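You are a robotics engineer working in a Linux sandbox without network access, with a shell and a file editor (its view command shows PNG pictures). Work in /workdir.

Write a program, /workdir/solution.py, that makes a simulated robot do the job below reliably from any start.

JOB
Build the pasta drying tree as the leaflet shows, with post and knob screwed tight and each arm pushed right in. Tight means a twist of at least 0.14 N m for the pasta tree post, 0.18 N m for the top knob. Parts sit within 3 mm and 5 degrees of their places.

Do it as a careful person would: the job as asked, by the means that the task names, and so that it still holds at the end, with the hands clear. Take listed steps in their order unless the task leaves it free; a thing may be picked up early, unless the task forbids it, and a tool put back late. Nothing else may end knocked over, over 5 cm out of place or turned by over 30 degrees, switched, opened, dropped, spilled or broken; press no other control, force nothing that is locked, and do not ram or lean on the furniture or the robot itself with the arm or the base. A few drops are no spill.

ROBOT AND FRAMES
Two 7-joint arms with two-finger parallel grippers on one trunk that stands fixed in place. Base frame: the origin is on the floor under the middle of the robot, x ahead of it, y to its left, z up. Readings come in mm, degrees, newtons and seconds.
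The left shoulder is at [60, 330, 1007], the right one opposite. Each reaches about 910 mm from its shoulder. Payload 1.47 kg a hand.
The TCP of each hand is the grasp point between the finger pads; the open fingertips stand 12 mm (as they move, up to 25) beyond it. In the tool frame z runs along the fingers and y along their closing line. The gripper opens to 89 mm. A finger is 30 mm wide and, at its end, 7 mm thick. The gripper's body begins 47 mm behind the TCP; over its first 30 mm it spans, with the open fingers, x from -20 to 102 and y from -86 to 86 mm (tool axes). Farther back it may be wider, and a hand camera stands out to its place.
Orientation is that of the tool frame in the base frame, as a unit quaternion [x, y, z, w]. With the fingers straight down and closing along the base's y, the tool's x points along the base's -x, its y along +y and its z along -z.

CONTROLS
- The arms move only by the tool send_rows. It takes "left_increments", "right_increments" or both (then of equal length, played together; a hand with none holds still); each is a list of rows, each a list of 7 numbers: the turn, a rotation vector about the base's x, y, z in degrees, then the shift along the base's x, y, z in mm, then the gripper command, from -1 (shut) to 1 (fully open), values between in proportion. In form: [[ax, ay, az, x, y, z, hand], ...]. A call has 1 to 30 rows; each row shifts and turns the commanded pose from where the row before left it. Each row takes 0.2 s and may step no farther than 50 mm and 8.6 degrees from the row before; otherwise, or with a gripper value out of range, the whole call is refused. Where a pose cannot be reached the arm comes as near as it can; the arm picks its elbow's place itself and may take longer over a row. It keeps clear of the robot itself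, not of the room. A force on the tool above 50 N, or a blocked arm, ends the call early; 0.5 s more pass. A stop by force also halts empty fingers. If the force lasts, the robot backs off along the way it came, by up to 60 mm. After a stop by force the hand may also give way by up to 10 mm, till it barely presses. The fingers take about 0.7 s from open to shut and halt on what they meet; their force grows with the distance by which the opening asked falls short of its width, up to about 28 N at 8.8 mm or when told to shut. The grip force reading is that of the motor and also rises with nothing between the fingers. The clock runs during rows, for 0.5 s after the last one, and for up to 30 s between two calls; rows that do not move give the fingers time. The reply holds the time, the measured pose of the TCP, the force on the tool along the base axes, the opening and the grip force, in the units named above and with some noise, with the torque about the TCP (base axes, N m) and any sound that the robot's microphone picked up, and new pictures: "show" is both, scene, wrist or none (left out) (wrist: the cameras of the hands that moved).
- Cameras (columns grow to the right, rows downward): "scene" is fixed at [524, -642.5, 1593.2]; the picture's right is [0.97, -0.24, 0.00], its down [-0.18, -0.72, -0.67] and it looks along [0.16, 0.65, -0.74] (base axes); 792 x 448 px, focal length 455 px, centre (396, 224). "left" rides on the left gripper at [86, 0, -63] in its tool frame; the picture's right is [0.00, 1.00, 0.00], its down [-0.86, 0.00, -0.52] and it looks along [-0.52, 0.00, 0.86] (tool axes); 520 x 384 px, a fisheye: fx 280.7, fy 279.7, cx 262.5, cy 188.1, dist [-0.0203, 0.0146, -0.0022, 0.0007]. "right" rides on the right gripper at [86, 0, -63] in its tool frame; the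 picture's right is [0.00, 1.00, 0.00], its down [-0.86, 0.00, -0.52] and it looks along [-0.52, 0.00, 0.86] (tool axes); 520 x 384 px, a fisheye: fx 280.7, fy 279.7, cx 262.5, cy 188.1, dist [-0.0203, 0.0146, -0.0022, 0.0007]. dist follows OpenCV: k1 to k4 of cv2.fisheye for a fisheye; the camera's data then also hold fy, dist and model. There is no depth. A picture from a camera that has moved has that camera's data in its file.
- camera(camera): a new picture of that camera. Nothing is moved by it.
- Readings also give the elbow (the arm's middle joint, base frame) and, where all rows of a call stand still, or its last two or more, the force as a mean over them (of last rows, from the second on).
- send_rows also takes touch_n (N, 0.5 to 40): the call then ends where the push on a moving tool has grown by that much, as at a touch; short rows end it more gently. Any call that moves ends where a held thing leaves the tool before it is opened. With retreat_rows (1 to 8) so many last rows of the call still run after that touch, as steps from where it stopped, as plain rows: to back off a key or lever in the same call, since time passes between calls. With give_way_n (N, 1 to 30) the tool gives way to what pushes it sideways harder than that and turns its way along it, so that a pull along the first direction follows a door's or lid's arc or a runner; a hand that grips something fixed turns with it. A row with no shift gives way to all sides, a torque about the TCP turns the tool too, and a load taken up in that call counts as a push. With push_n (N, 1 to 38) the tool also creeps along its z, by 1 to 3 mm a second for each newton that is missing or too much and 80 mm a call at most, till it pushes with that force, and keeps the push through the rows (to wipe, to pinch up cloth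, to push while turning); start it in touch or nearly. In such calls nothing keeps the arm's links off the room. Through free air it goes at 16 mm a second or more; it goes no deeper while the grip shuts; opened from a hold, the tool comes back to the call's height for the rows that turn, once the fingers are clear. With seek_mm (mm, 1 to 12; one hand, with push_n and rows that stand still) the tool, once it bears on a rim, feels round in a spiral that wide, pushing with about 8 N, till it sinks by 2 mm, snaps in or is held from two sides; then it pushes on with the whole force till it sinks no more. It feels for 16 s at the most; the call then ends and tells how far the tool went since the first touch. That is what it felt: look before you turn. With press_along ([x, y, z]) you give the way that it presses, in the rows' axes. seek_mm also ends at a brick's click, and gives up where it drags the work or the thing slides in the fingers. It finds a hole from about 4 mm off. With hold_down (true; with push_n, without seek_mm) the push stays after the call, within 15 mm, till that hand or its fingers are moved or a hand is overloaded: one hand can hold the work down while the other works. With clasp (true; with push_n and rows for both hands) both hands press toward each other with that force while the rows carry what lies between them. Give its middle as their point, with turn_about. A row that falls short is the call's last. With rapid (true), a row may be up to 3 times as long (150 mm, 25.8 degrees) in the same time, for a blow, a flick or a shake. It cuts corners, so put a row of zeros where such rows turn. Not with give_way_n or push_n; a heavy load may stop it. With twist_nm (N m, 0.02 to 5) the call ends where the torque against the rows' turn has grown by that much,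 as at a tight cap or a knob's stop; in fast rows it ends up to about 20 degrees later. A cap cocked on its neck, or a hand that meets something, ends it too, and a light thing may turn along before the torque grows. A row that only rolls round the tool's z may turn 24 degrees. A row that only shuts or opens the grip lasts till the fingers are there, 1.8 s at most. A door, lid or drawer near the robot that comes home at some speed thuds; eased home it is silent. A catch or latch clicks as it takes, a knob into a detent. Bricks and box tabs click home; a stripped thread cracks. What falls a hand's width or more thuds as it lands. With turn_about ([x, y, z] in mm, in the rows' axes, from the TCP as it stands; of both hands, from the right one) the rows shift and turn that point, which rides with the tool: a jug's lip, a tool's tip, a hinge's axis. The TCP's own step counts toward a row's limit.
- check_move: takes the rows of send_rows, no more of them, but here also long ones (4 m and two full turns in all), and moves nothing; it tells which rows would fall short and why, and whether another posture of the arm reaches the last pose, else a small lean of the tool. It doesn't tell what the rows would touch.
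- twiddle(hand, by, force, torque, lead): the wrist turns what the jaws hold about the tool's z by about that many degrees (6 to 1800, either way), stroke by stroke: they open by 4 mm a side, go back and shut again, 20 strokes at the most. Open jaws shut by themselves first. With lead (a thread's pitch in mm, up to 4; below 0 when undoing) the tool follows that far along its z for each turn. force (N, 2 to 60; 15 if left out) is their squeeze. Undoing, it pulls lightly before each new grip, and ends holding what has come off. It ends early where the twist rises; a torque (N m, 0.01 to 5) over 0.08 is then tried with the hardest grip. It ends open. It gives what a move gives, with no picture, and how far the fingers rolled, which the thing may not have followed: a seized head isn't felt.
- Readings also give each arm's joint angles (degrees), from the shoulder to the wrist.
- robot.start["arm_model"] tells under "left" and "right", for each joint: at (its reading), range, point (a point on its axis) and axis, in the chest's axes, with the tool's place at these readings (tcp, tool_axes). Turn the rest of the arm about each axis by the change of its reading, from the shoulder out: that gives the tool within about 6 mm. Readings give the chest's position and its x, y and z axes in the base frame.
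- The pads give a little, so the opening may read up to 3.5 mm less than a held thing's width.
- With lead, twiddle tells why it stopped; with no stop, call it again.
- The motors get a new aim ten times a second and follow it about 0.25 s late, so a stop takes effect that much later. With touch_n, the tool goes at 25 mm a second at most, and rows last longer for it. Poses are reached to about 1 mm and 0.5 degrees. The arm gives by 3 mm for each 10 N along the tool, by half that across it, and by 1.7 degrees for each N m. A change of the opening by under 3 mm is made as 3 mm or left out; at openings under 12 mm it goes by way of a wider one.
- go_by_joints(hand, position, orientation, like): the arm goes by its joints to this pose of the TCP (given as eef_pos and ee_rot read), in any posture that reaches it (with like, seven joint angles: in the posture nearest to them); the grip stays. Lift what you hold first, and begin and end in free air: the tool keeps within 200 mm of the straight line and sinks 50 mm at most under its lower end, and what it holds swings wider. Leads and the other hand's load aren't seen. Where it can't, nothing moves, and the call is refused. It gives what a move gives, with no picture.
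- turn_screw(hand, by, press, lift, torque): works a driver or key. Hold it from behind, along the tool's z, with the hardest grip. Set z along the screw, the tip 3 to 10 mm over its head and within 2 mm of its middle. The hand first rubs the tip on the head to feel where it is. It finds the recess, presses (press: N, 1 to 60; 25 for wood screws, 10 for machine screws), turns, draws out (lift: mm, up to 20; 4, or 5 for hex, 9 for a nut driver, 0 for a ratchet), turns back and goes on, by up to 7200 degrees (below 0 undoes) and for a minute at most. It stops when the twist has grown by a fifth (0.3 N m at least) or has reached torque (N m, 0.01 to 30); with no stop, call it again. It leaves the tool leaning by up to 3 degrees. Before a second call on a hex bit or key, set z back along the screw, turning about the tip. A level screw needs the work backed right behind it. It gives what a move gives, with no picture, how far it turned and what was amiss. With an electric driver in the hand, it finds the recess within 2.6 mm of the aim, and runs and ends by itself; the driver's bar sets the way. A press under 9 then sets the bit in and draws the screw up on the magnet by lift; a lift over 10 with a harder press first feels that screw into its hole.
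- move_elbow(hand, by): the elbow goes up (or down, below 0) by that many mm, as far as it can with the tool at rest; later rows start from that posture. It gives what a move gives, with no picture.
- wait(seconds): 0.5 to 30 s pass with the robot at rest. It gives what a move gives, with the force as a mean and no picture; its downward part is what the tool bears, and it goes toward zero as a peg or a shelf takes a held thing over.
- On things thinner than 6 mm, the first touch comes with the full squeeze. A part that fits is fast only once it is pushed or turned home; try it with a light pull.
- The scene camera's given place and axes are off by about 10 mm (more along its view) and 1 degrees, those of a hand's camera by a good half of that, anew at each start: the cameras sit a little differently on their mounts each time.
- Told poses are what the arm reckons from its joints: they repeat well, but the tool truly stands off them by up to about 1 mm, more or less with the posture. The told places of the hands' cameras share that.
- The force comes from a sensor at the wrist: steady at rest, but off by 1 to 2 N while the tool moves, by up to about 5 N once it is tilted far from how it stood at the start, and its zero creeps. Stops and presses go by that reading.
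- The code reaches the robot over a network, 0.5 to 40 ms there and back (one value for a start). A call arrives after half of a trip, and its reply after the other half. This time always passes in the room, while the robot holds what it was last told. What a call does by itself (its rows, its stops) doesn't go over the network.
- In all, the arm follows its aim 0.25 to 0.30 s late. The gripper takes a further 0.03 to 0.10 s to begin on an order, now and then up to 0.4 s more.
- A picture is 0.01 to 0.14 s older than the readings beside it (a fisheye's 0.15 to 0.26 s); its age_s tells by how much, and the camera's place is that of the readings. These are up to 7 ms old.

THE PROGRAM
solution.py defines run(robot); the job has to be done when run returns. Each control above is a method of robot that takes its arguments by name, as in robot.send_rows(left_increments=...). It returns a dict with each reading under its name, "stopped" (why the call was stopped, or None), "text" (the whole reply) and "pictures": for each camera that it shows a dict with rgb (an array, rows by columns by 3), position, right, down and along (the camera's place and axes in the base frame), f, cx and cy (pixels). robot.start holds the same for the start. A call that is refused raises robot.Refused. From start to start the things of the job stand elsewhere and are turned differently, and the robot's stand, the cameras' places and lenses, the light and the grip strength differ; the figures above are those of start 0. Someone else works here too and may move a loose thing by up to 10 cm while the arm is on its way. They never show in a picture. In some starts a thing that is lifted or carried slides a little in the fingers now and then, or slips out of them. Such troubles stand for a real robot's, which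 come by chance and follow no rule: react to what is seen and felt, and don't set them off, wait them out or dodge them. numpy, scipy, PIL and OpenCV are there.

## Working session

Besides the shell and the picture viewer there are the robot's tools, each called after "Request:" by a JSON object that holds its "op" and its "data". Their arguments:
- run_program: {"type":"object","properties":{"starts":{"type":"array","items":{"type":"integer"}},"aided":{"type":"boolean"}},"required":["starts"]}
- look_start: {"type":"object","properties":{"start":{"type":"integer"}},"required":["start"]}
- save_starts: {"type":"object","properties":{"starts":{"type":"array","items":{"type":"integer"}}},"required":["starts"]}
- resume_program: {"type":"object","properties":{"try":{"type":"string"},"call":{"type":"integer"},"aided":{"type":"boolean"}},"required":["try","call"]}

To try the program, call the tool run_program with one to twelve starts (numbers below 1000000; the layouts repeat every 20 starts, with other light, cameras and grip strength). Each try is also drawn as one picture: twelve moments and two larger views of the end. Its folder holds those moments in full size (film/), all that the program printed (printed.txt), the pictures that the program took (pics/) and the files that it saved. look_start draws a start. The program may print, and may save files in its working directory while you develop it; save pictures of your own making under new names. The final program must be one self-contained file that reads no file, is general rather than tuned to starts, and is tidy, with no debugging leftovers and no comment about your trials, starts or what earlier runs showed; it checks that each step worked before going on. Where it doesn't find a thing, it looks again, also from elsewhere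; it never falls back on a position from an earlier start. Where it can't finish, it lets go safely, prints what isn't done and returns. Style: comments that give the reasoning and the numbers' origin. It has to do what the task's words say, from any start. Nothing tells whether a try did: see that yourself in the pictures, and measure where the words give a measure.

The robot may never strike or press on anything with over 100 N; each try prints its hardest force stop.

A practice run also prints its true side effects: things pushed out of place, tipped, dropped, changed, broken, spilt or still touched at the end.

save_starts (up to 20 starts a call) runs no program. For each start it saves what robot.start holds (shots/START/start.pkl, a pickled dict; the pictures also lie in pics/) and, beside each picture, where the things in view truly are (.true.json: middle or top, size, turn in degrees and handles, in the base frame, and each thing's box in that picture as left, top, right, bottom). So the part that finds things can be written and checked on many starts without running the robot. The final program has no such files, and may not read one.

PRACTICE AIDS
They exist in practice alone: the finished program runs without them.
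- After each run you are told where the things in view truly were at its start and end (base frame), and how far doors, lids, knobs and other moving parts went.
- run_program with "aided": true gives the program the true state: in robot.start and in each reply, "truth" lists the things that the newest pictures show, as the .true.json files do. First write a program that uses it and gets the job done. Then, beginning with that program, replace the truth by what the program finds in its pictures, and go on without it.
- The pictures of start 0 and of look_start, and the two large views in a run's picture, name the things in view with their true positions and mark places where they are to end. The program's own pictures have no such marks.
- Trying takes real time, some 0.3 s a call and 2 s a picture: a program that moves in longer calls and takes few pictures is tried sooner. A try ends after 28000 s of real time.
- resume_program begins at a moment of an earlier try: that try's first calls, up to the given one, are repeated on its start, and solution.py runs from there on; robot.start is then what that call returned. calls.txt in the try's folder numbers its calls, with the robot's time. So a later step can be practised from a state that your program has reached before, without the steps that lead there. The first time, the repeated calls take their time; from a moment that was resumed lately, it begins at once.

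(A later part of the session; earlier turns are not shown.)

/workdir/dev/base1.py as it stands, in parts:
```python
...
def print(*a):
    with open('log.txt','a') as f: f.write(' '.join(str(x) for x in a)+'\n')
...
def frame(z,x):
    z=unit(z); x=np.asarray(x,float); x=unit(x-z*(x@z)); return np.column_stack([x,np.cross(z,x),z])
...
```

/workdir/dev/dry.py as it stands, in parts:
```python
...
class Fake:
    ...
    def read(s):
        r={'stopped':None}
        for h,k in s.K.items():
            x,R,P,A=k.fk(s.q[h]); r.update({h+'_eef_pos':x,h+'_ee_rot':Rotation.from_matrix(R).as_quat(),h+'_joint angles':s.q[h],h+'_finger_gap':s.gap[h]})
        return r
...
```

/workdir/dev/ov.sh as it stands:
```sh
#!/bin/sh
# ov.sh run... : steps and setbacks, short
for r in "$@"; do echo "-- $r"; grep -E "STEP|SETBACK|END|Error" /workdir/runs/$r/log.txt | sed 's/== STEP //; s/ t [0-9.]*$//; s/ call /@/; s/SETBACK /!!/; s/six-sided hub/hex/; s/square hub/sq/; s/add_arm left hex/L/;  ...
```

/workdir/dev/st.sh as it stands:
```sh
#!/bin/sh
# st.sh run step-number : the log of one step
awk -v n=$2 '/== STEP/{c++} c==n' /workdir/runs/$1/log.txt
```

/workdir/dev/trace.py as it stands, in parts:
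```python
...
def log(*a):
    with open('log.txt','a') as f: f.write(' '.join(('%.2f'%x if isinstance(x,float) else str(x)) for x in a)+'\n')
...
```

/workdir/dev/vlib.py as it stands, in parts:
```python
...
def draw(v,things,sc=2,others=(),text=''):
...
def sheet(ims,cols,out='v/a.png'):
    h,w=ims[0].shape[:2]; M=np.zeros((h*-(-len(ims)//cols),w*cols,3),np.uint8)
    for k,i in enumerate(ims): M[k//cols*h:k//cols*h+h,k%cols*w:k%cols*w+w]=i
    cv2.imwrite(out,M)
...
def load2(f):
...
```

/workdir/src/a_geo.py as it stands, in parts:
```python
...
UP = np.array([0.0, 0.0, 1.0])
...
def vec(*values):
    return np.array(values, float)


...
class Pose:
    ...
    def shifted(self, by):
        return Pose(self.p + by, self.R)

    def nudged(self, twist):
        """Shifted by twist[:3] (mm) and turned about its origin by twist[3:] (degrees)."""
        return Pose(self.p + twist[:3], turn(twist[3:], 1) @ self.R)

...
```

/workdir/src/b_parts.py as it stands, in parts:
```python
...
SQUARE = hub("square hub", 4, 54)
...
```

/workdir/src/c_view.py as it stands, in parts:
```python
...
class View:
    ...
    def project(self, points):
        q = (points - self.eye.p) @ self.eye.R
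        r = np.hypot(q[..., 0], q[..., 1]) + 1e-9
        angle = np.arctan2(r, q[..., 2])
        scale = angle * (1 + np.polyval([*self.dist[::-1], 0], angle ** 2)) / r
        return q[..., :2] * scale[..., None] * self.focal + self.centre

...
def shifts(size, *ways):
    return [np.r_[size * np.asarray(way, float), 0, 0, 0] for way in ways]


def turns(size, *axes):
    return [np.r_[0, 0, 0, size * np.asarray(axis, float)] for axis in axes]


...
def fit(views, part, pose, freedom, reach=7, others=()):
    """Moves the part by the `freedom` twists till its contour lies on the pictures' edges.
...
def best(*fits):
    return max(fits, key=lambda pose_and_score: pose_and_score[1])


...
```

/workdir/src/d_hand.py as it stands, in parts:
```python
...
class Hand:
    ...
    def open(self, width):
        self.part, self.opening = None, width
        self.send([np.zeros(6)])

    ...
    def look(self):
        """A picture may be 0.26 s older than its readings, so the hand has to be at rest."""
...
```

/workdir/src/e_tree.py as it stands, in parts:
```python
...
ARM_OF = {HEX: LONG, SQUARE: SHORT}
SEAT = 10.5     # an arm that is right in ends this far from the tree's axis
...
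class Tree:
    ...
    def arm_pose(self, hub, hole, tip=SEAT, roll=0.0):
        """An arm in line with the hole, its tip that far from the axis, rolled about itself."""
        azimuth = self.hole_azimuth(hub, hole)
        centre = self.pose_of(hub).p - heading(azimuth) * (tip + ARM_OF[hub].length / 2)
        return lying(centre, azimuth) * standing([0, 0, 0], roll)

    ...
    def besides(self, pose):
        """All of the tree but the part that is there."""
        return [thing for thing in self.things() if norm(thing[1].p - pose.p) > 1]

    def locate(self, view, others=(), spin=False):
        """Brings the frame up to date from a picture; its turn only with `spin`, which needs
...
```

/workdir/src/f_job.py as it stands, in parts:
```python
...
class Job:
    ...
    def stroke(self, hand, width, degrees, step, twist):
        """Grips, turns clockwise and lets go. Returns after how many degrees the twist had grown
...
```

View /workdir/runs/033_start3/film.png

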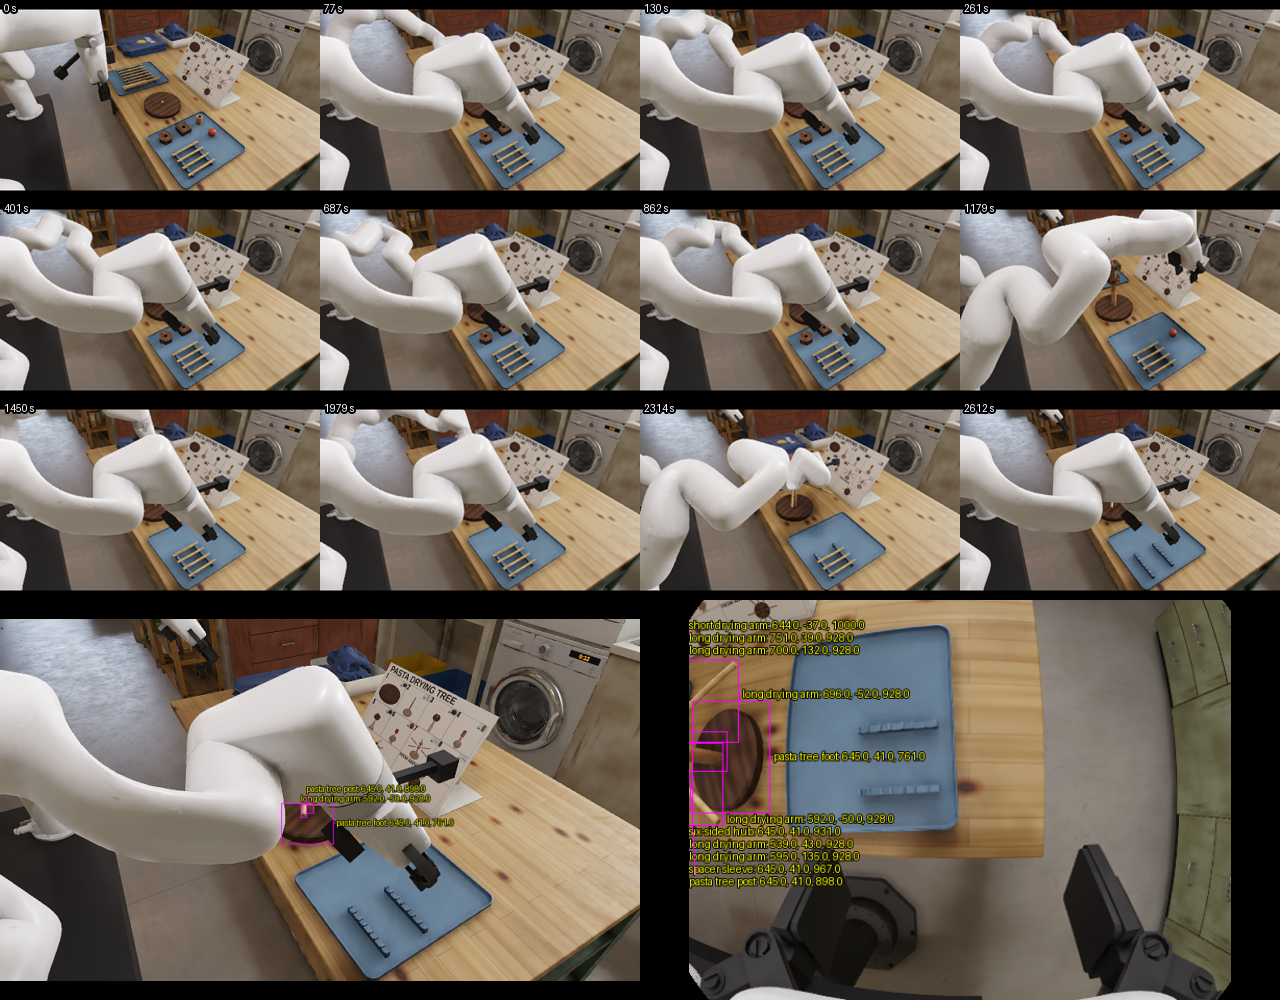

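```bash
cd /workdir && dev/ov.sh 033_start2 033_start3 && for r in 2 3; do cat runs/033_start$r/printed.txt; grep -E "ARM tip" runs/033_start$r/log.txt | awk '{printf "%s/%s ",$3,$5}'; echo; grep -E "height" runs/033_start$r/log.txt | cut -c10-; done
```

```text
-- 033_start2
get_ready@0;set_post@41;screw post 4 0.20@78;place_tree@487;hex@506;spacer@544;sq@582;knob@614;align_hubs@651;screw knob 6 0.25@651;place_tree@889;L@916;L@968;L@1037;L@1102;L@1143;L@1188;S@1233;!!a short arm isn't seen to be right in;S@1305;S@1328;S@1390;S@1443;END cpu 26.92 calls 1494;

-- 033_start3
get_ready@0;set_post@40;screw post 4 0.20@81;place_tree@670;hex@688;spacer@724;sq@762;knob@798;align_hubs@903;screw knob 6 0.25@903;place_tree@1161;L@1184;!!a long arm didn't go in;L@1319;L@1377;L@1435;L@1501;L@1542;!!the long arm slipped out of the fingers;L@1562;L@1621;S@1658;S@1744;S@1871;S@1927;END cpu 36.52 calls 1967;

10.84/11.08 11.05/11.55 10.33/11.00 9.75/10.82 10.39/11.07 10.61/11.02 13.03/11.53 13.15/11.53 14.18/11.53 10.88/10.53 11.39/11.51 11.18/10.51 
 post 903.91 true 903.00 hub yaw err
 post 898.34 true 898.00 hub yaw err
 post 899.16 true 898.00 hub yaw err
 six-sided hub 931.15 true 931.00 hub yaw err -0.6
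 spacer 966.81 true 967.00 hub yaw err -0.5
 square hub 1002.11 true 1002.00 hub yaw err -0.1 0.3
 knob 1039.30 true 1038.00 hub yaw err 0.7 0.5
 knob None true 1032.00 hub yaw err -0.3 -0.1
 knob 1032.75 true 1032.00 hub yaw err -0.1 -0.3
 knob None true 1032.00 hub yaw err 0.4 0.1
 knob None true 1032.00 hub yaw err 0.4 -0.5
 knob 1032.79 true 1032.00 hub yaw err 0.1 -0.4
None/175.82 10.01/11.08 11.99/11.17 9.92/11.33 9.74/11.17 10.73/11.07 9.84/11.02 10.01/11.53 10.60/11.56 11.04/10.50 10.89/11.51 
 post 902.59 true 903.00 hub yaw err
 post 897.76 true 898.00 hub yaw err
 post 898.22 true 898.00 hub yaw err
 six-sided hub 931.26 true 931.00 hub yaw err -0.5
 spacer 967.78 true 967.00 hub yaw err -0.2
 square hub 1002.18 true 1002.00 hub yaw err -0.4 -0.2
 knob 1039.38 true 1038.00 hub yaw err 0.4 -0.4
 knob None true 1032.00 hub yaw err -0.2 -0.2
 knob None true 1032.00 hub yaw err 0.3 -0.5
 knob 1032.94 true 1032.00 hub yaw err -0.2 -0.2
 knob None true 1032.00 hub yaw err 0.9 -0.5
 knob None true 1032.00 hub yaw err 0.6 -0.9
 knob 1033.10 true 1032.00 hub yaw err 0.1 -0.5
```

```bash
cd /workdir && grep -B3 -E "height knob|ARM tip 1[34]" runs/033_start2/log.txt | grep LOOK; grep -B3 -E "height knob" runs/033_start3/log.txt | grep LOOK; cat dev/show.py; dev/st.sh 033_start3 8 | cut -c1-130 | grep -v "take\." | head -60
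```

```text
LOOK 058_inspect t840 call 651
LOOK 067_inspect t1155 call 885
LOOK 068_inspect t1159 call 889
LOOK 070_inspect t1186 call 909
LOOK 071_inspect t1188 call 912
LOOK 072_inspect t1192 call 916
LOOK 107_sight_arm t1681 call 1304
LOOK 108_sight_arm t1691 call 1310
LOOK 109_sight_arm t1717 call 1328
LOOK 079_inspect t1241 call 903
LOOK 089_inspect t1596 call 1155
LOOK 090_inspect t1598 call 1158
LOOK 091_inspect t1601 call 1161
LOOK 093_inspect t1626 call 1178
LOOK 094_inspect t1629 call 1181
LOOK 095_inspect t1632 call 1184
# show.py cols scale run/num ... : saved looks with the program's model drawn in
exec(open('dev/vlib.py').read())
ims=[]
for f in sys.argv[3:]:
    v=load2('runs/'+f); th=(v.tree.things() if v.tree else [])+v.load
    ims.append(draw(v,th,float(sys.argv[2]),th))
sheet(ims,int(sys.argv[1]))
== STEP thread knob call 798 t 1110.50
   park.move r t1113 [ 540.2 -420.  1085.6] az0.3 F [-1.   0.1  1. ] Tz0.00 g74.4 J -6 -20 -5 129 6 40 -16 
   survey.move r t1114 [ 594.8 -272.  1070.3] az-0.2 F [-0.3 -0.6  1.4] Tz0.03 g74.4 J -2 -5 9 113 -2 50 8 
LOOK 063_survey t1116 call 803
   find knob 1 [1.9]
   find short arm 4 [0.4 0.7 0.2 0.5]
LOOK 064_take t1120 call 806
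   refit knob s 0.84 moved [-1.5 -0.7  0. ] err [ 0.4 -0.3  0. ]
LOOK 065_take t1128 call 813
   refit knob s 0.00 moved [0.1 0.  0. ] err [ 0.4 -0.2  0. ]
   pick.move r t1132 [ 788.4 -256.4 1000.1] az5.7 F [-0.6 -0.1  0.5] Tz0.00 g57.6 J 0 37 7 66 -6 54 3 
   rise.move r t1134 [ 779.3 -256.9 1084.2] az5.6 F [-0.4  0.2  0.8] Tz-0.01 g57.6 J 1 37 7 53 -5 68 2 
   survey.move r t1136 [ 595.5 -271.5 1071.1] az0.0 F [-0.3 -0.2  0.7] Tz0.01 g57.6 J 0 -5 7 112 -2 50 8 
LOOK 066_survey t1138 call 820
   find knob 1 [2.3]
   find short arm 4 [0.7 0.3 0.5 0.5]
LOOK 067_take t1143 call 823
   refit knob s 0.84 moved [-2.1 -0.6  0. ] err [ 0.2 -0.3  0. ]
LOOK 068_take t1150 call 830
   refit knob s 0.00 moved [ 0.3 -0.1  0. ] err [ 0.5 -0.4  0. ]
   pick.move r t1154 [ 788.2 -255.9 1000. ] az5.7 F [-0.2 -0.3  0.7] Tz0.01 g57.6 J 0 37 9 67 -7 53 3 
   rise.move r t1155 [ 784.1 -256.4 1085.3] az5.7 F [-0.4  0.   1.6] Tz0.00 g57.6 J 0 38 9 51 -6 68 2 
   survey.move r t1157 [ 594.1 -272.3 1070.1] az0.2 F [-0.2  0.4  1.1] Tz-0.03 g57.6 J -2 -5 9 113 -2 50 7 
LOOK 069_survey t1159 call 837
   find knob 1 [2.1]
   find short arm 4 [0.5 0.6 0.6 0.5]
LOOK 070_take t1164 call 841
   refit knob s 0.82 moved [-1.9 -0.4  0. ] err [ 0.2 -0.2  0. ]
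LOOK 071_take t1172 call 849
   refit knob s 0.00 moved [0.3 0.1 0. ] err [ 0.4 -0.1  0. ]
   pick.move r t1176 [ 789.7 -256.6  999.9] az5.8 F [-0.8  0.1  0.9] Tz-0.03 g57.6 J -1 37 11 66 -8 54 4 
   rise.move r t1178 [ 779.5 -257.6 1084.1] az5.8 F [-0.8  0.5  0.5] Tz-0.03 g57.6 J 0 37 11 54 -8 67 3 
   survey.move r t1181 [ 595.9 -271.5 1071.8] az0.2 F [-0.5 -0.1  1. ] Tz0.00 g57.6 J -4 -5 11 113 -1 49 7 
LOOK 072_survey t1182 call 855
   find knob 1 [2.2]
   find short arm 4 [0.4 0.4 0.5 0.6]
LOOK 073_take t1187 call 858
   refit knob s 0.95 moved [-1.4  0.   0. ] err [ 0.7 -0.2  0. ]
LOOK 074_take t1192 call 863
   refit knob s 0.00 moved [-0.  0.  0.] err [ 0.7 -0.2  0. ]
   pick.move r t1196 [ 789.3 -256.3 1000.6] az6.0 F [-0.5 -0.6  0.6] Tz0.02 g57.6 J -2 37 12 66 -9 54 4 
   rise.move r t1198 [ 780.  -257.5 1084.3] az6.0 F [-0.5 -0.2  1. ] Tz0.01 g57.6 J 0 37 12 52 -8 68 3 
   survey.move r t1200 [ 595.1 -271.8 1069.9] az-0.2 F [-0.4 -0.1  1.2] Tz0.02 g57.6 J -5 -5 12 113 -1 50 8 
LOOK 075_survey t1202 call 870
   find knob 1 [1.8]
   find short arm 4 [0.1 0.3 0.1 0.1]
LOOK 076_take t1207 call 874
   refit knob s 0.93 moved [-1.7 -0.3  0. ] err [ 0.1 -0.4  0. ]
LOOK 077_take t1219 call 886
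   refit knob s 0.63 moved [ 0.6 -0.2  0. ] err [ 0.7 -0.5  0. ]
   pick.move r t1225 [ 788.5 -256.5 1000.2] az6.1 F [-0.5  0.   0.2] Tz0.00 g33.9 J -2 37 12 67 -9 53 4 
   rise.move r t1227 [ 778.6 -258.4 1090.2] az6.1 F [-0.5  0.   0.3] Tz0.00 g33.9 J -1 37 12 53 -9 68 3 
   thread.move r t1229 [ 582.6    3.  1080.2] az32.3 F [-0.3 -0.2  0.6] Tz0.01 g33.9 J 7 3 25 108 -2 32 2 
LOOK 078_thread t1230 call 893
   held-true [ 0.6 -0.  -0. ] ztop [1048.0, 1082.0] tilt 0 yaw -61.00
   TRUE foot [641  41 761] y20 t0; six- [641  41 931] y-60 t0; squa [ 642   41 1002] y-90 t0; spac [642  41 967] y-68 t0; post [64
   locate True by [-0.2 -0.4] 0.0 err [1.1 0.4] -0.4 s 0.70
   thread.move r t1232 [ 641.3   40.7 1070.4] az32.7 F [-0.6 -0.1  0.3] Tz-0.03 g33.9 J 11 18 24 92 -12 35 7 
   thread.move r t1233 [ 641.    40.9 1070.4] az32.7 F [-0.5 -0.1  0.3] Tz-0.02 g33.9 J 11 18 24 92 -12 35 7 
   lower.feel r t1234 [ 640.9   41.6 1060.4] az32.9 F [-0.4  0.   0.3] Tz-0.02 g33.9 J 9 19 26 94 -14 33 8 
```

```bash
cd /workdir && python dev/show.py 3 1.3 033_start3/065 033_start3/064 033_start3/089 033_start3/091 033_start2/107 033_start2/109
```

```text
(no output)
```

View /workdir/v/a.png

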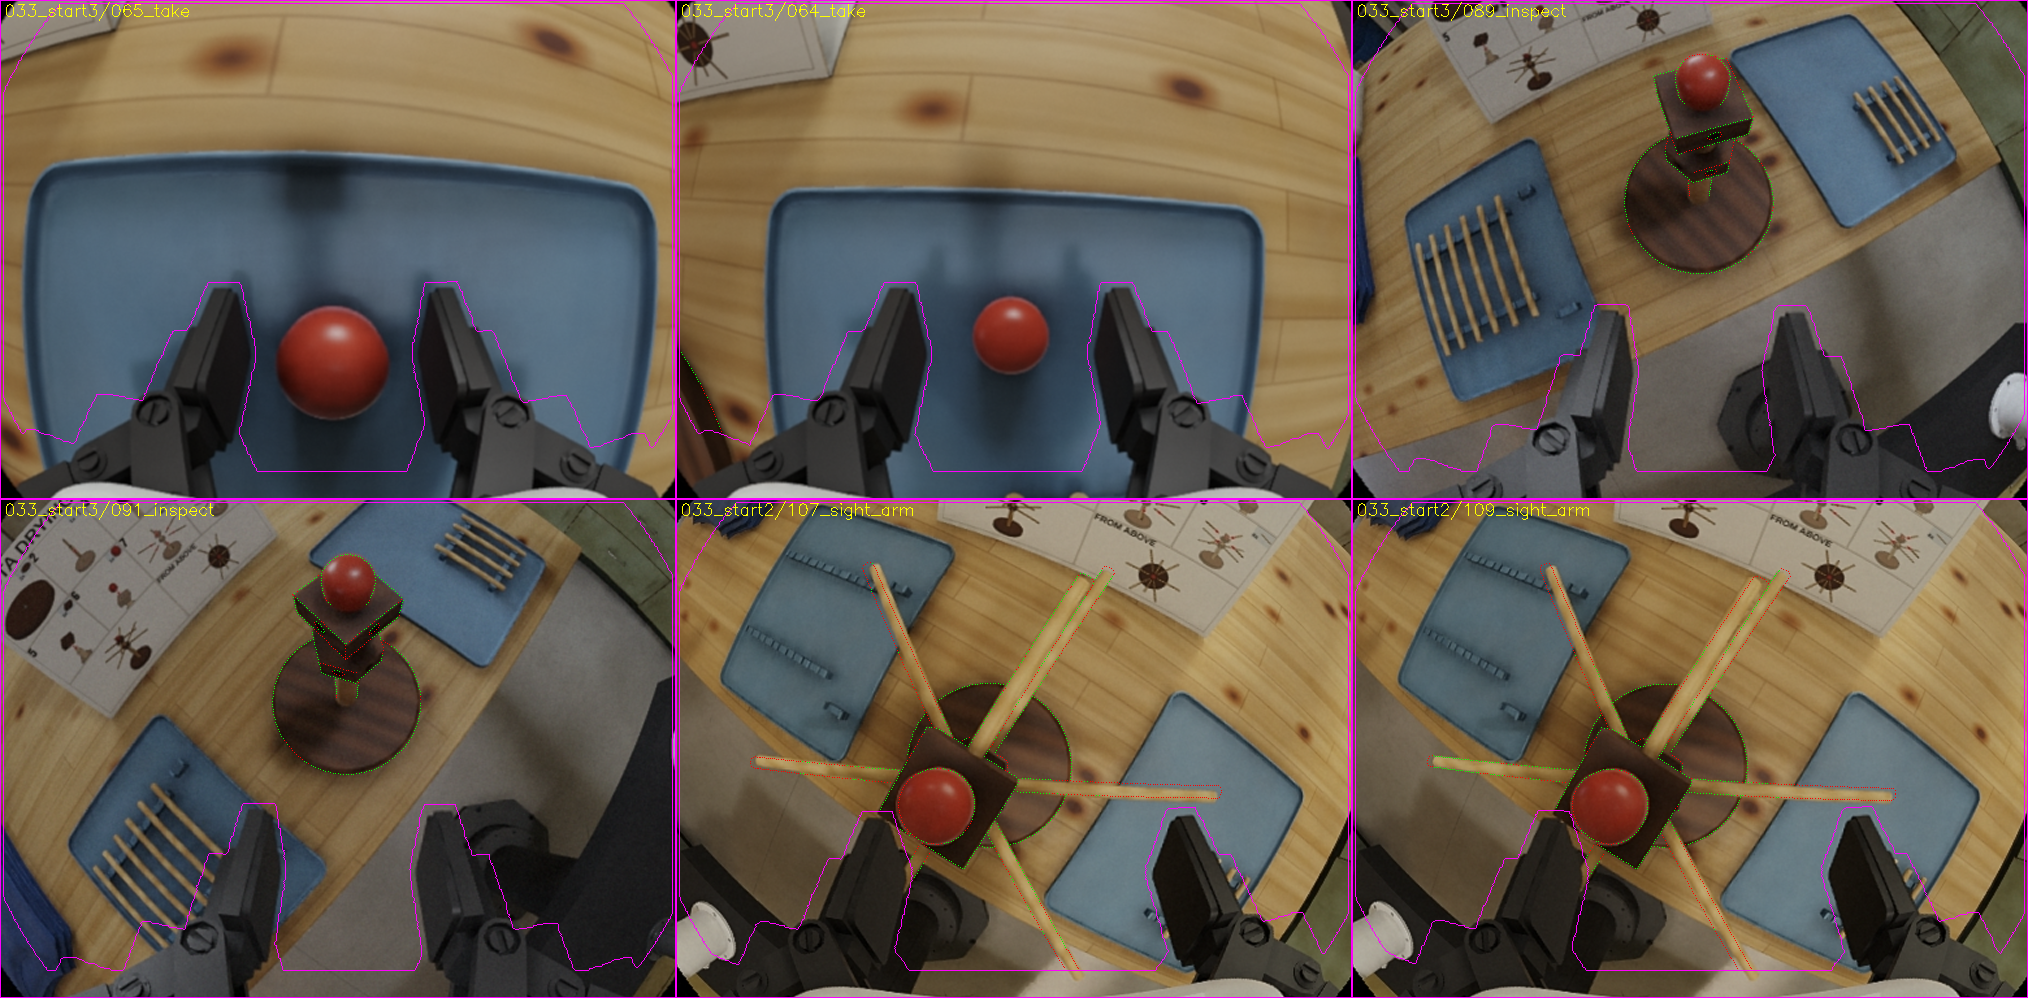

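```bash
cd /workdir && cat > dev/m2.py <<'EOF'
exec(open('/workdir/dev/vlib.py').read())
ims=[]
for f in sys.argv[1:]:
    v=load2('runs/'+f); t=v.tree; t.locate(v,spin=True)
    for hub,hole in t.arms:
        if hub is not SQUARE: continue
        part,seated=ARM_OF[hub],t.arm_pose(hub,hole); others,side=t.besides(seated),seated.R[:,1]
        drooped=seated.nudged(np.r_[-0.03*part.length/2*UP,-2*side])
        fr=shifts(5,seated.axis)+shifts(2,side)+turns(1,UP)
        R=[fit([v],part,drooped.shifted(-o*seated.axis),fr,7,others) for o in (0,7,14)]
        print(v.eye.p,t.frame.p,[(round(SEAT+(seated.p-p.p)@seated.axis,1),round(s,2)) for p,s in R], drooped(vec(0,0,part.low)))
        p,s=best(*R); im=draw(v,[(part,p)],6,others); c=np.int32(v.project(p(vec(0,0,part.low))[None])[0]*6)
        ims.append(im[max(c[1]-150,0):max(c[1]-150,0)+450,c[0]-250:c[0]+250])
sheet(ims,3)
EOF
python dev/m2.py 033_start2/107 033_start2/108 033_start2/109; dev/st.sh 033_start3 12 | grep -E "locate|held|push.feel|TRUE" | cut -c1-125 | sed 's/J.*//' | head -30; dev/st.sh 033_start3 13 | grep -E "locate|held|push.feel|TRUE" | cut -c1-125 | sed 's/J.*//' | head -30
```

```text
[ 687.51   22.15 1195.36] [642.32  38.68 740.  ] [(np.float64(13.0), 0.79), (np.float64(13.0), 0.76), (np.float64(20.7), 0.45)] [787.78  38.71 997.62]
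[ 688.35   22.36 1194.16] [642.23  38.79 740.  ] [(np.float64(13.2), 0.81), (np.float64(13.2), 0.77), (np.float64(24.4), 0.38)] [787.69  38.78 997.62]
[ 689.03   20.62 1196.78] [642.09  38.71 740.  ] [(np.float64(14.2), 0.66), (np.float64(14.2), 0.66), (np.float64(14.2), 0.68)] [787.55  38.69 997.62]
   held-true [-0.1  2.6 -0.3] ztop [964.0, 979.0] tilt 81 yaw 1.00
   TRUE foot [645  42 761] y28 t0; six- [645  42 931] y-61 t0; L r123.0 z972 y1; squa [ 645   42 1002] y-90 t0; spac [645  42
   locate True by [-0.7  2. ] 0.0 err [0.1 1.8] 0.1 s 0.71
   push.feel l t1668 [767.7  54.7 935.5] az-1.2 F [4.5 0.4 0. ] Tz-0.52 g9.9 
   push.feel l t1675 [767.6  55.2 936.3] az0.1 F [ 4.7  0.3 -0.2] Tz-0.49 g9.9 
   push.feel l t1680 [767.6  52.7 936.2] az-1.2 F [ 4.8 -0.1 -0.2] Tz-0.46 g9.9 
   push.feel l t1686 [767.9  52.3 935. ] az-0.9 F [ 4.2  0.4 -0.2] Tz-0.50 g9.9 
   push.feel l t1692 [767.6  54.2 934.1] az-2.1 F [ 4.7 -0.1 -0.4] Tz-0.45 g9.9 
   push.feel l t1699 [767.6  55.2 934.2] az-1.0 F [ 4.9  0.2 -0.2] Tz-0.49 g9.9 
   push.feel l t1704 [767.6  55.7 936.4] az-0.9 F [ 4.5 -0.1  0.2] Tz-0.46 g9.9 
   push.feel l t1708 [767.5  54.2 937.8] az-0.6 F [ 4.6 -0.1 -0.2] Tz-0.45 g9.9 
   push.feel l t1713 [767.8  53.5 938.1] az-0.6 F [ 4.3  0.5 -0.3] Tz-0.51 g9.9 
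   push.feel l t1719 [767.6  51.7 936.6] az-1.6 F [4.4 0.3 0.2] Tz-0.52 g9.9 
   push.feel l t1726 [767.6  51.6 936.7] az0.6 F [ 4.3  0.5 -0.3] Tz-0.53 g9.9 
   push.feel l t1732 [767.6  52.  933.1] az-0.8 F [ 4.7  0.2 -0.3] Tz-0.47 g9.9 
   push.feel l t1738 [767.6  53.6 933.2] az-1.6 F [ 4.4  0.2 -0.3] Tz-0.48 g9.9 
   push.feel l t1743 [767.5  54.6 933.6] az-1.4 F [ 4.5  0.3 -0.1] Tz-0.46 g9.9 
   push.feel l t1749 [767.8  56.  933.2] az-0.6 F [4.3 0.6 0.2] Tz-0.51 g9.9 
   push.feel l t1753 [767.6  56.3 934.2] az-0.7 F [ 4.8  0.2 -0.4] Tz-0.51 g9.9 
   push.feel l t1759 [766.1  58.  935.5] az-1.5 F [4.2 0.6 0. ] Tz-0.52 g9.9 
   push.feel l t1766 [765.9  57.4 936.7] az-1.1 F [ 4.6  1.7 -0.6] Tz-0.59 g9.9 
   push.feel l t1773 [767.6  55.  938.2] az-0.7 F [ 4.7  0.2 -0.2] Tz-0.48 g9.9 
   TRUE foot [645  42 761] y28 t0; six- [645  42 931] y-61 t0; squa [ 645   42 1002] y-90 t0; spac [645  42 967] y-68 t0; pos
   locate True by [ 0.3 -2. ] -0.1 err [ 0.4 -0.3] -0.0 s 0.81
   held-true [-0.8  0.8 -1.5] ztop [967.0, 978.0] tilt 83 yaw -1.00
   TRUE foot [645  42 761] y28 t0; six- [645  42 931] y-61 t0; L r124.0 z973 y-1; squa [ 645   42 1002] y-90 t0; spac [645  4
   locate True by [-0.2  2.2] 0.0 err [0.2 1.9] -0.0 s 0.73
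   push.feel l t1835 [766.8  55.7 935.8] az-1.1 F [ 4.3  0.5 -0.4] Tz-0.54 g9.6 
   push.feel l t1839 [767.4  55.7 937.1] az-1.2 F [ 4.2  0.4 -0.9] Tz-0.52 g9.6 
   push.feel l t1843 [766.8  54.2 936.8] az-2.2 F [ 4.2  0.5 -0.7] Tz-0.54 g9.6 
   push.feel l t1852 [751.2  54.6 934.8] az-1.7 F [ 4.8  0.7 -0.1] Tz-0.52 g9.6 
   push.feel l t1859 [750.2  55.7 934.4] az-0.6 F [4.5 0.5 0. ] Tz-0.51 g9.9 
   TRUE foot [645  42 761] y28 t0; six- [645  42 931] y-61 t0; L r106.1 z928 y-2; squa [ 645   42 1002] y-90 t0; spac [645  4
   locate True by [ 0.2 -2.4] -0.0 err [ 0.4 -0.5] -0.1 s 0.78
```

View /workdir/v/a.png

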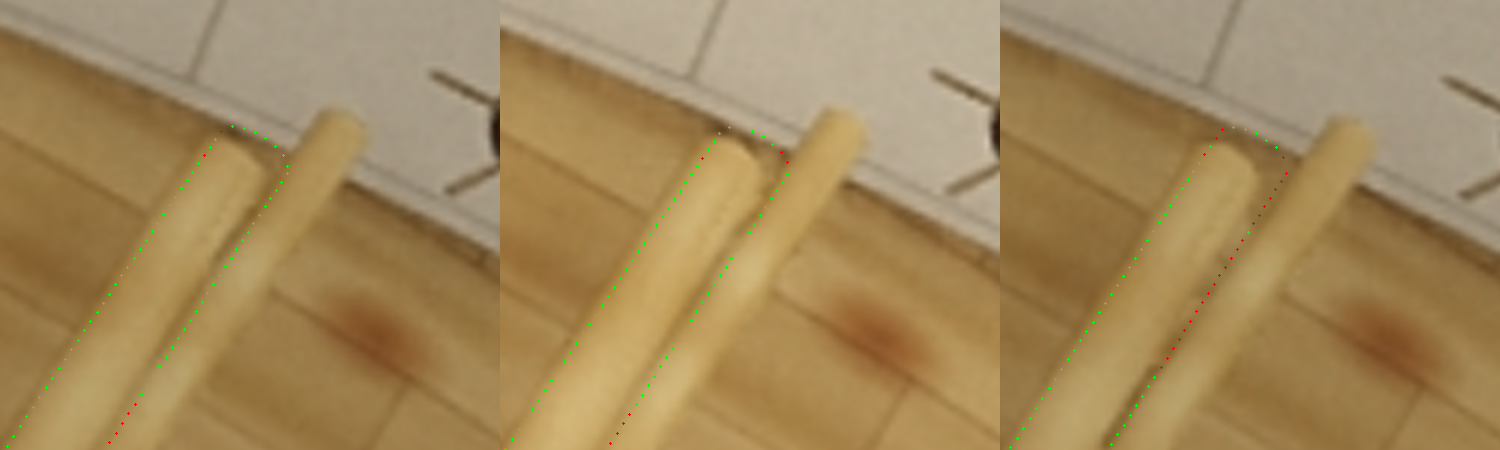

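```bash
cd /workdir && cat > dev/ar.py <<'EOF'
# ar.py runs... : per arm: locate errors, tries to enter
import sys,re,numpy as np
np.set_printoptions(precision=1,suppress=True)
for r in sys.argv[1:]:
    print('--',r)
    for blk in open(f'/workdir/runs/{r}/log.txt').read().split('== STEP ')[1:]:
        if not blk.startswith('add_arm'): continue
        L=blk.split('\n'); out=[L[0].split()[1][0]]; look=None; n=0; home=False
        for l in L:
            if l.startswith('LOOK'): look=l.split()[1][4:]
            v=[np.array(x.split(),float) for x in re.findall(r'\[([-0-9. ]+)\]',l)]
            if 'held-true' in l: out.append('held %s'%v[0])
            if 'locate' in l and len(v)>1: out.append('%s %s>%s'%(look[:5],v[1]-v[0],v[1]) if look=='add_arm' else 'top %s'%v[1])
            if 'enter.shift' in l: n+=1
            if 'ARM tip' in l: out.append('misses %d tip %s/%s'%(n,l.split()[2],l.split()[4]))
            if 'SETBACK' in l: out.append('!!'+l[8:40])
        print(*out)
EOF
python dev/ar.py 033_start2 033_start3; for r in 2 3; do dev/st.sh 033_start$r 10 | grep -E "TRUE" | cut -c1-75 | sed -n '1p;4p;7p;$p'; dev/st.sh 033_start$r 3 | grep -E "TRUE" | cut -c1-75 | sed -n '1p;$p'; dev/st.sh 033_start$r 3 | grep -c "stroke.shut"; done
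```

```text
-- 033_start2
l held [-0.   0.  -0.3] add_a [ 0.6 -0.4]>[0.2 0.3] top [ 0.1 -0.3] misses 3 tip 10.84/11.08
l held [ 0.2  0.1 -0.3] add_a [ 0.1 -0.3]>[-0.3 -0.4] top [0.2 0. ] misses 6 tip 11.05/11.55
l held [0.6 1.  0.1] add_a [0.2 0.1]>[ 0.2 -0.7] top [ 0.2 -0.4] misses 4 tip 10.33/11.00
l held [-0.3 -1.   0.2] add_a [ 0.2 -0.4]>[ 0.  -0.3] top [ 0.4 -0.3] misses 0 tip 9.75/10.82
l held [ 0.1  0.1 -0.1] add_a [ 0.4 -0.4]>[ 0.1 -0.7] top [ 0.4 -0.5] misses 0 tip 10.39/11.07
l held [-1.   0.4  0.1] add_a [ 0.4 -0.5]>[ 0.2 -0.2] top [ 0.6 -0.3] misses 0 tip 10.61/11.02
r held [2.  0.2 0.3] add_a [ 0.6 -0.2]>[ 0.5 -1.6] top [ 0.3 -1.3] misses 5 tip 13.03/11.53 !!a short arm isn't seen to be rig
r top [ 0.2 -1.2] misses 0 tip 13.15/11.53 top [ 0.1 -1.3] misses 0 tip 14.18/11.53
r held [ 0.4 -0.3  0.3] add_a [ 0.1 -1.3]>[ 1.5 -1.7] top [ 0.7 -1.6] misses 4 tip 10.88/10.53
r held [ 0.2 -1.  -0.4] add_a [ 0.7 -1.6]>[ 1.2 -1.3] top [ 0.5 -1. ] misses 3 tip 11.39/11.51
r held [ 0.4 -0.7  0.1] add_a [ 0.5 -0.9]>[ 0.9 -1. ] top [ 1.1 -1. ] misses 4 tip 11.18/10.51
-- 033_start3
l held [-0.1  2.6 -0.3] add_a [ 0.8 -0.2]>[0.1 1.8] !!a long arm didn't go in
l top [ 0.4 -0.3] misses 0 tip None/175.82 held [-0.8  0.8 -1.5] add_a [ 0.4 -0.3]>[0.2 1.9] top [ 0.4 -0.5] misses 3 tip 10.01/11.08
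l held [-1.3 -0.4 -0.5] add_a [ 0.4 -0.5]>[-1.7 -2.1] top [-0.1 -0.4] misses 4 tip 11.99/11.17
l held [-0.4  0.7  0.1] add_a [-0.1 -0.4]>[-0.3 -0.1] top [-0.1 -0.6] misses 5 tip 9.92/11.33
l held [-0.8 -0.4 -0.6] add_a [-0.1 -0.6]>[ 0.2 -0.7] top [ 0.6 -0.9] misses 0 tip 9.74/11.17
l !!the long arm slipped out of the 
l held [-0.3 -0.9 -0.7] add_a [ 0.6 -0.9]>[-0.2 -0.3] top [ 0.2 -0.4] misses 4 tip 10.73/11.07
l held [-0.3 -0.7 -0.5] add_a [ 0.2 -0.4]>[ 0.1 -0.8] top [ 0.1 -0.7] misses 0 tip 9.84/11.02
r held [-0.6  0.1  0.1] add_a [ 0.  -0.7]>[0.2 0.3] top [0.1 0.6] misses 9 tip 10.01/11.53
r held [-0.6  1.6  0.8] add_a [0.1 0.6]>[1.2 0.6] top [0.3 0.6] misses 17 tip 10.60/11.56
r held [-0.3  0.2  0.5] add_a [0.3 0.6]>[0.5 1. ] top [0.3 0.8] misses 3 tip 11.04/10.50
r held [ 0.1 -0.3  0.3] add_a [0.3 0.8]>[0.7 0.2] top [0.4 0.4] misses 0 tip 10.89/11.51
   TRUE foot [640  40 761] y-82 t0; six- [641  40 931] y-61 t0; squa [ 640 
   TRUE foot [640  40 761] y-82 t0; six- [641  40 931] y-61 t0; squa [ 641 
   TRUE foot [641  40 761] y-83 t0; six- [642  40 931] y-62 t0; squa [ 642 
   TRUE foot [641  40 761] y-83 t0; six- [642  40 931] y-68 t0; squa [ 642 
   TRUE foot [689  37 761] y-92 t0; post [689  37 903] y-111 t0;
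   TRUE foot [693  23 761] y-82 t0; post [693  23 898] y-93 t0;
40
   TRUE foot [641  41 761] y20 t0; six- [641  41 931] y-61 t0; squa [ 641  
   TRUE foot [642  41 761] y20 t0; six- [642  41 931] y-61 t0; squa [ 642  
   TRUE foot [642  41 761] y20 t0; six- [642  41 931] y-61 t0; squa [ 642  
   TRUE foot [641  41 761] y20 t0; six- [641  41 931] y-68 t0; squa [ 641  
   TRUE foot [691  39 761] y16 t0; post [691  39 903] y-111 t0;
   TRUE foot [702 -15 761] y20 t0; post [702 -15 898] y-96 t0;
58
```

```bash
cd /workdir && dev/st.sh 033_start3 3 | sed -n '60,100p' | cut -c1-140; cat dev/r2.py
```

```text
   stroke. l t188 [688.7  34.4 890.1] az-15.5 F [ 1.5  2.  -5.8] Tz-0.47 g25.6 J 34 46 -3 112 19 -54 -4 
   stroke.open l t189 [688.9  34.2 890.2] az-15.4 F [ 2.9  2.3 -1.2] Tz-0.44 g40.3 J 34 46 -3 112 19 -54 -4 
   screw.move l t190 [689.6  35.6 891.4] az-24.4 F [ 3.2  2.  -1. ] Tz-0.46 g40.3 J 27 45 -2 114 0 -54 1 
LOOK 019_screw t191 call 143
   TRUE foot [690  35 761] y18 t0; post [690  35 903] y101 t0;
   locate True by [-0.1 -1.2] 0.0 err [-1.2 -1.2] False s 0.83
   screw.move l t192 [688.2  33.6 889.9] az-25.0 F [ 3.3  1.9 -1. ] Tz-0.46 g40.3 J 27 45 -2 114 0 -54 1 
   screw.move l t193 [688.9  34.5 889. ] az-24.4 F [ 3.   2.1 -1.1] Tz-0.46 g40.3 J 27 45 -2 114 1 -55 1 
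   screw.move l t194 [689.3  33.  889.9] az-25.0 F [ 3.4  2.  -0.9] Tz-0.47 g40.3 J 27 45 -2 114 0 -54 1 
   screw.move l t195 [688.6  34.5 889.8] az-24.9 F [ 3.3  1.8 -1. ] Tz-0.43 g40.3 J 27 45 -2 114 0 -54 1 
   stroke.shut_on l t196 [688.5  34.2 889.8] az-24.9 F [ 3.1  1.9 -1.1] Tz-0.45 g25.3 J 27 45 -2 114 0 -54 1 
   stroke. l t197 [688.5  34.2 889.8] az-25.0 F [1.8 2.6 2.9] Tz-0.46 g25.3 J 27 45 -2 114 0 -54 1 
   stroke.<genexpr> l t205 [688.6  34.4 889.9] az-54.9 F [1.7 1.5 4.7] Tz-0.50 g25.3 J 5 53 2 94 -60 -54 27 
   stroke. l t205 [688.5  34.4 889.9] az-54.9 F [3.5 0.9 1.7] Tz-0.49 g25.3 J 5 53 2 94 -60 -54 27 
   stroke.open l t206 [688.4  34.4 889.3] az-54.8 F [ 3.7  0.8 -0.1] Tz-0.50 g40.0 J 5 53 2 94 -60 -54 27 
   screw.move l t209 [688.1  33.3 889.4] az11.0 F [ 2.5  2.8 -1.9] Tz-0.33 g40.0 J 49 58 -6 83 75 -54 -36 
   screw.move l t210 [689.6  33.8 889.7] az11.1 F [ 2.5  2.7 -2. ] Tz-0.31 g40.0 J 49 58 -6 83 75 -54 -36 
   screw.move l t211 [688.6  34.4 888.7] az11.0 F [ 2.5  2.6 -2. ] Tz-0.31 g40.0 J 49 58 -6 83 75 -54 -36 
   screw.move l t212 [688.3  33.4 889.2] az11.6 F [ 2.8  2.6 -1.8] Tz-0.28 g40.0 J 49 59 -6 82 75 -54 -36 
   stroke.shut_on l t213 [688.5  34.1 889.2] az11.5 F [ 2.   5.1 -1.5] Tz-0.34 g25.3 J 49 59 -6 82 75 -54 -36 
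   stroke. l t214 [688.5  34.1 889.2] az11.6 F [-1.1  5.9  2.6] Tz-0.34 g25.3 J 49 59 -6 82 75 -54 -36 
   stroke.<genexpr> l t215 [688.5  32.3 889.2] az0.1 F [ 2.7  0.7 -1.8] Tz-0.37 g25.3 J 48 52 -8 100 52 -51 -17 STOP stopped in row 4 (left 
   stroke. l t216 [688.4  32.6 889.4] az0.2 F [ 2.2  1.5 -7. ] Tz-0.42 g25.3 J 48 52 -8 100 52 -51 -17 
   stroke.open l t217 [688.7  32.4 889.4] az0.3 F [ 2.9  2.6 -1.9] Tz-0.38 g40.0 J 48 52 -8 100 52 -51 -17 
   screw.move l t219 [688.8  34.3 891.7] az-24.6 F [ 3.2  2.3 -1. ] Tz-0.49 g40.0 J 29 45 -5 114 0 -54 3 
LOOK 020_screw t219 call 164
   TRUE foot [690  32 761] y19 t0; post [690  32 902] y59 t0;
   locate True by [ 0.5 -2.2] 0.0 err [-0.7 -0.4] False s 0.78
   screw.move l t220 [689.1  31.7 888.9] az-24.7 F [ 3.   2.  -1.2] Tz-0.45 g40.0 J 29 45 -4 113 0 -54 3 
   stroke.shut_on l t221 [689.1  32.  888.8] az-24.8 F [ 3.3  2.6 -0.9] Tz-0.46 g25.3 J 29 45 -4 113 0 -54 3 
   stroke. l t222 [689.2  32.  888.8] az-24.7 F [1.9 3.  3. ] Tz-0.43 g25.3 J 29 45 -4 113 0 -54 3 
   stroke.<genexpr> l t229 [689.1  32.2 889. ] az-55.0 F [3.2 2.5 4.3] Tz-0.44 g25.3 J 7 54 0 93 -59 -55 29 
   stroke. l t229 [689.1  32.2 889. ] az-55.0 F [4.1 1.  0.3] Tz-0.46 g25.3 J 7 54 0 93 -59 -55 29 
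   stroke.open l t231 [689.1  32.2 889. ] az-55.1 F [ 3.4  0.7 -0.2] Tz-0.46 g40.0 J 7 54 0 93 -59 -55 29 
   screw.move l t233 [689.4  30.1 889.5] az11.2 F [ 2.4  3.  -2. ] Tz-0.37 g40.0 J 52 59 -10 81 79 -51 -37 
   screw.move l t234 [689.   32.  888.4] az11.3 F [ 2.5  2.6 -1.7] Tz-0.29 g40.0 J 52 59 -10 82 78 -51 -35 
   screw.move l t235 [689.1  31.6 889.9] az11.3 F [ 2.5  3.2 -2. ] Tz-0.38 g40.0 J 52 59 -10 82 78 -51 -36 
   screw.move l t236 [689.   31.6 888.5] az11.3 F [ 2.3  2.9 -1.7] Tz-0.34 g40.0 J 52 59 -10 82 78 -51 -35 
   stroke.shut_on l t237 [689.8  32.2 888.2] az11.3 F [ 3.   4.7 -1.8] Tz-0.30 g25.3 J 52 60 -10 82 78 -52 -36 
   stroke. l t238 [689.9  32.2 888.2] az11.4 F [1.5 4.5 2.1] Tz-0.29 g25.3 J 52 60 -10 82 78 -52 -36 
   stroke.<genexpr> l t239 [689.9  30.2 888.1] az-24.6 F [1.9 2.9 2. ] Tz-0.45 g25.3 J 32 46 -8 113 0 -55 5 
exec(open('dev/vlib.py').read())
import json
sys.path.insert(0,'dev'); from kin import Kin
S={'left':vec(60,330,1007),'right':vec(60,-330,1007)}
def stretch(h,P):
    q=P.inverse()(S[h])+vec(0,0,247); return np.hypot(np.hypot(q[0],q[1])-76,q[2])
st=pickle.load(open('shots/0/start.pkl','rb'))
K=Kin(st,'right'); print(max(norm(K.fk([0,0,0,j,0,0,0])[2][5]-S['right']) for j in range(0,60)))
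for s in range(20):
    T=json.load(open(f'shots/{s}/pics/000_scene.true.json')); T=T if isinstance(T,list) else T['things']
    g=lambda n:[vec(*x['centre']) for x in T if n in x['name']]
    F=g('foot')[0]; out=[s,F[:2],'dL',min(p[1] for p in g('long'))-F[1],'dS',F[1]-max(p[1] for p in g('short')),'dH',F[1]-max(p[1] for p in g('six')+g('square')+g('spacer'))]
    def rng(h,r,z,t):
        a=[az for az in range(-120,121,2) if stretch(h,Pose(at_height(F,z)-r*heading(az),lean(az,t)))<630]; return (a[0],a[-1]) if a else None
    out+=['long',rng('left',105,944,45),'short',rng('right',78,1015,45),'hub',rng('right',0,1080,40),'knob L',rng('left',0,1050,30),'R',rng('right',0,1050,30),'spacer',int(stretch('right',Pose(g('spacer')[0]+vec(0,0,12),lean(10,40))))]
    print(*out)
```

```bash
cd /workdir && cat dev/t1.py | head -40; ls runs/016_start3 | head -30 | tr '\n' ' '; dev/st.sh 033_start3 10 | grep -E "stroke.<gen" | cut -c1-100 | awk '{print $7,$8,$NF}' | tail -8;  dev/st.sh 033_start3 10 | grep -c STOP;  dev/st.sh 033_start2 10 | grep -E "STOP" | cut -c1-120
```

```text
exec(open('dev/vlib.py').read())
E={}
for d in RUNS[int(sys.argv[1])::2]:
    for h in 'lr':
        vs=[load(f'{d}/c{h}{i}.pkl') for i in (0,1,3,5)]+[load(f'{d}/f{h}.pkl')]
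        f=find(vs[0],FOOT)
        m,f,sc=calibrate(vs,f[0]); print(d,h,m-MOUNTS[d][vs[0].hand],round(sc,2),round(TINT[f'{d}/c{h}0.pkl'],2))
    for f,parts in (('cl0',[(FOOT,1),(POST,1),(LONG,6)]),('cr0',[(HEX,1),(SQUARE,1),(SPACER,1),(KNOB,1),(SHORT,4)])):
        v=load(f'{d}/{f}.pkl',MOUNTS[d]); t=time.time()
        for part,n in parts:
            F=find(v,part,n); T=true(v,KEY[part])
            if len(F)!=n: print(d,f,part.name,'found',len(F),'of',len(T))
            for p in F:
                x=min(T,key=lambda x:norm(p.p-x['centre'])); e=(p.p-x['centre'])[:2]
                s=refit(v,part,p)[1]
                yaw=p.yaw if p.axis[2]>.9 else azimuth_of(p.axis)
                ey=wrap(yaw-x['yaw'],{HEX:30,SQUARE:90}.get(part,90)) if part not in(FOOT,SPACER,KNOB) else 0
                E.setdefault(part.name,[]).append([*e,ey,s])
                if norm(e)>3 or abs(ey)>2 or (part in(SPACER,KNOB) and p.axis[2]<.9): print(d,f,part.name,e,ey,s,p.axis)
    for f,part in (('j0post',POST),('j1six',HEX),('j2spacer',SPACER),('j3square',SQUARE),('j4knob',KNOB),('j5long',LONG),('j7short',SHORT)):
        for k in('h0','l','d'):
            try: v=load(f'{d}/{f}_{k}.pkl',MOUNTS[d])
            except FileNotFoundError: continue
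            x=min(true(v,KEY[part]),key=lambda x:norm(v.tool.p-x['centre'])); c=vec(*x['centre'])
            if part is SPACER: c[2]=766.3
            p0=lying(c,x['yaw']+90*(part is POST)) if part.length>100 else standing(c,x['yaw']+(30 if 0 else 0))
            p,s=refit(v,part,p0.shifted(vec(1.5,1,0))); E.setdefault(part.name+k,[]).append([*(p.p-c)[:2],colour_share(v,part,p),s])
            if s<0.7: print(v.name,s,agreement(v,part,p),colour_share(v,part,p),p.p-c)
for k,a in sorted(E.items()): a=np.array(a); print(k,len(a),a.mean(0),a.std(0),a[:,3].min().round(2))
calls.txt cl0.pkl cl0.png cl1.pkl cl1.png cl2.pkl cl2.png cl3.pkl cl3.png cl4.pkl cl4.png cl5.pkl cl5.png cr0.pkl cr0.png cr1.pkl cr1.png cr2.pkl cr2.png cr3.pkl cr3.png cr4.pkl cr4.png cr5.pkl cr5.png film film.png fl.pkl fl.png fr.pkl 1047.9] az-46.7 77
1047.5] az-86.6 6
1046.9] az25.4 7
1046.7] az-52.1 7
1046.4] az-44.8 2
1045.4] az-45.0 7
1046.5] az24.9 6
1047.1] az-27.1 16
6
   stroke.<genexpr> l t1122 [ 641.9   40.7 1047. ] az30.5 F [0.2 0.  1. ] Tz-0.08 g34.0 J 26 30 6 65 -16 77 65 STOP stop
   stroke.<genexpr> l t1140 [ 641.7   40.5 1047.2] az-45.3 F [-0.4  0.   0.8] Tz-0.08 g32.4 J 8 24 21 77 -4 65 -16 STOP 
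   stroke.<genexpr> l t1149 [ 641.5   40.6 1046.8] az-27.4 F [0.1 0.3 0.6] Tz-0.22 g34.0 J 13 23 17 78 -8 63 3 STOP stop
```

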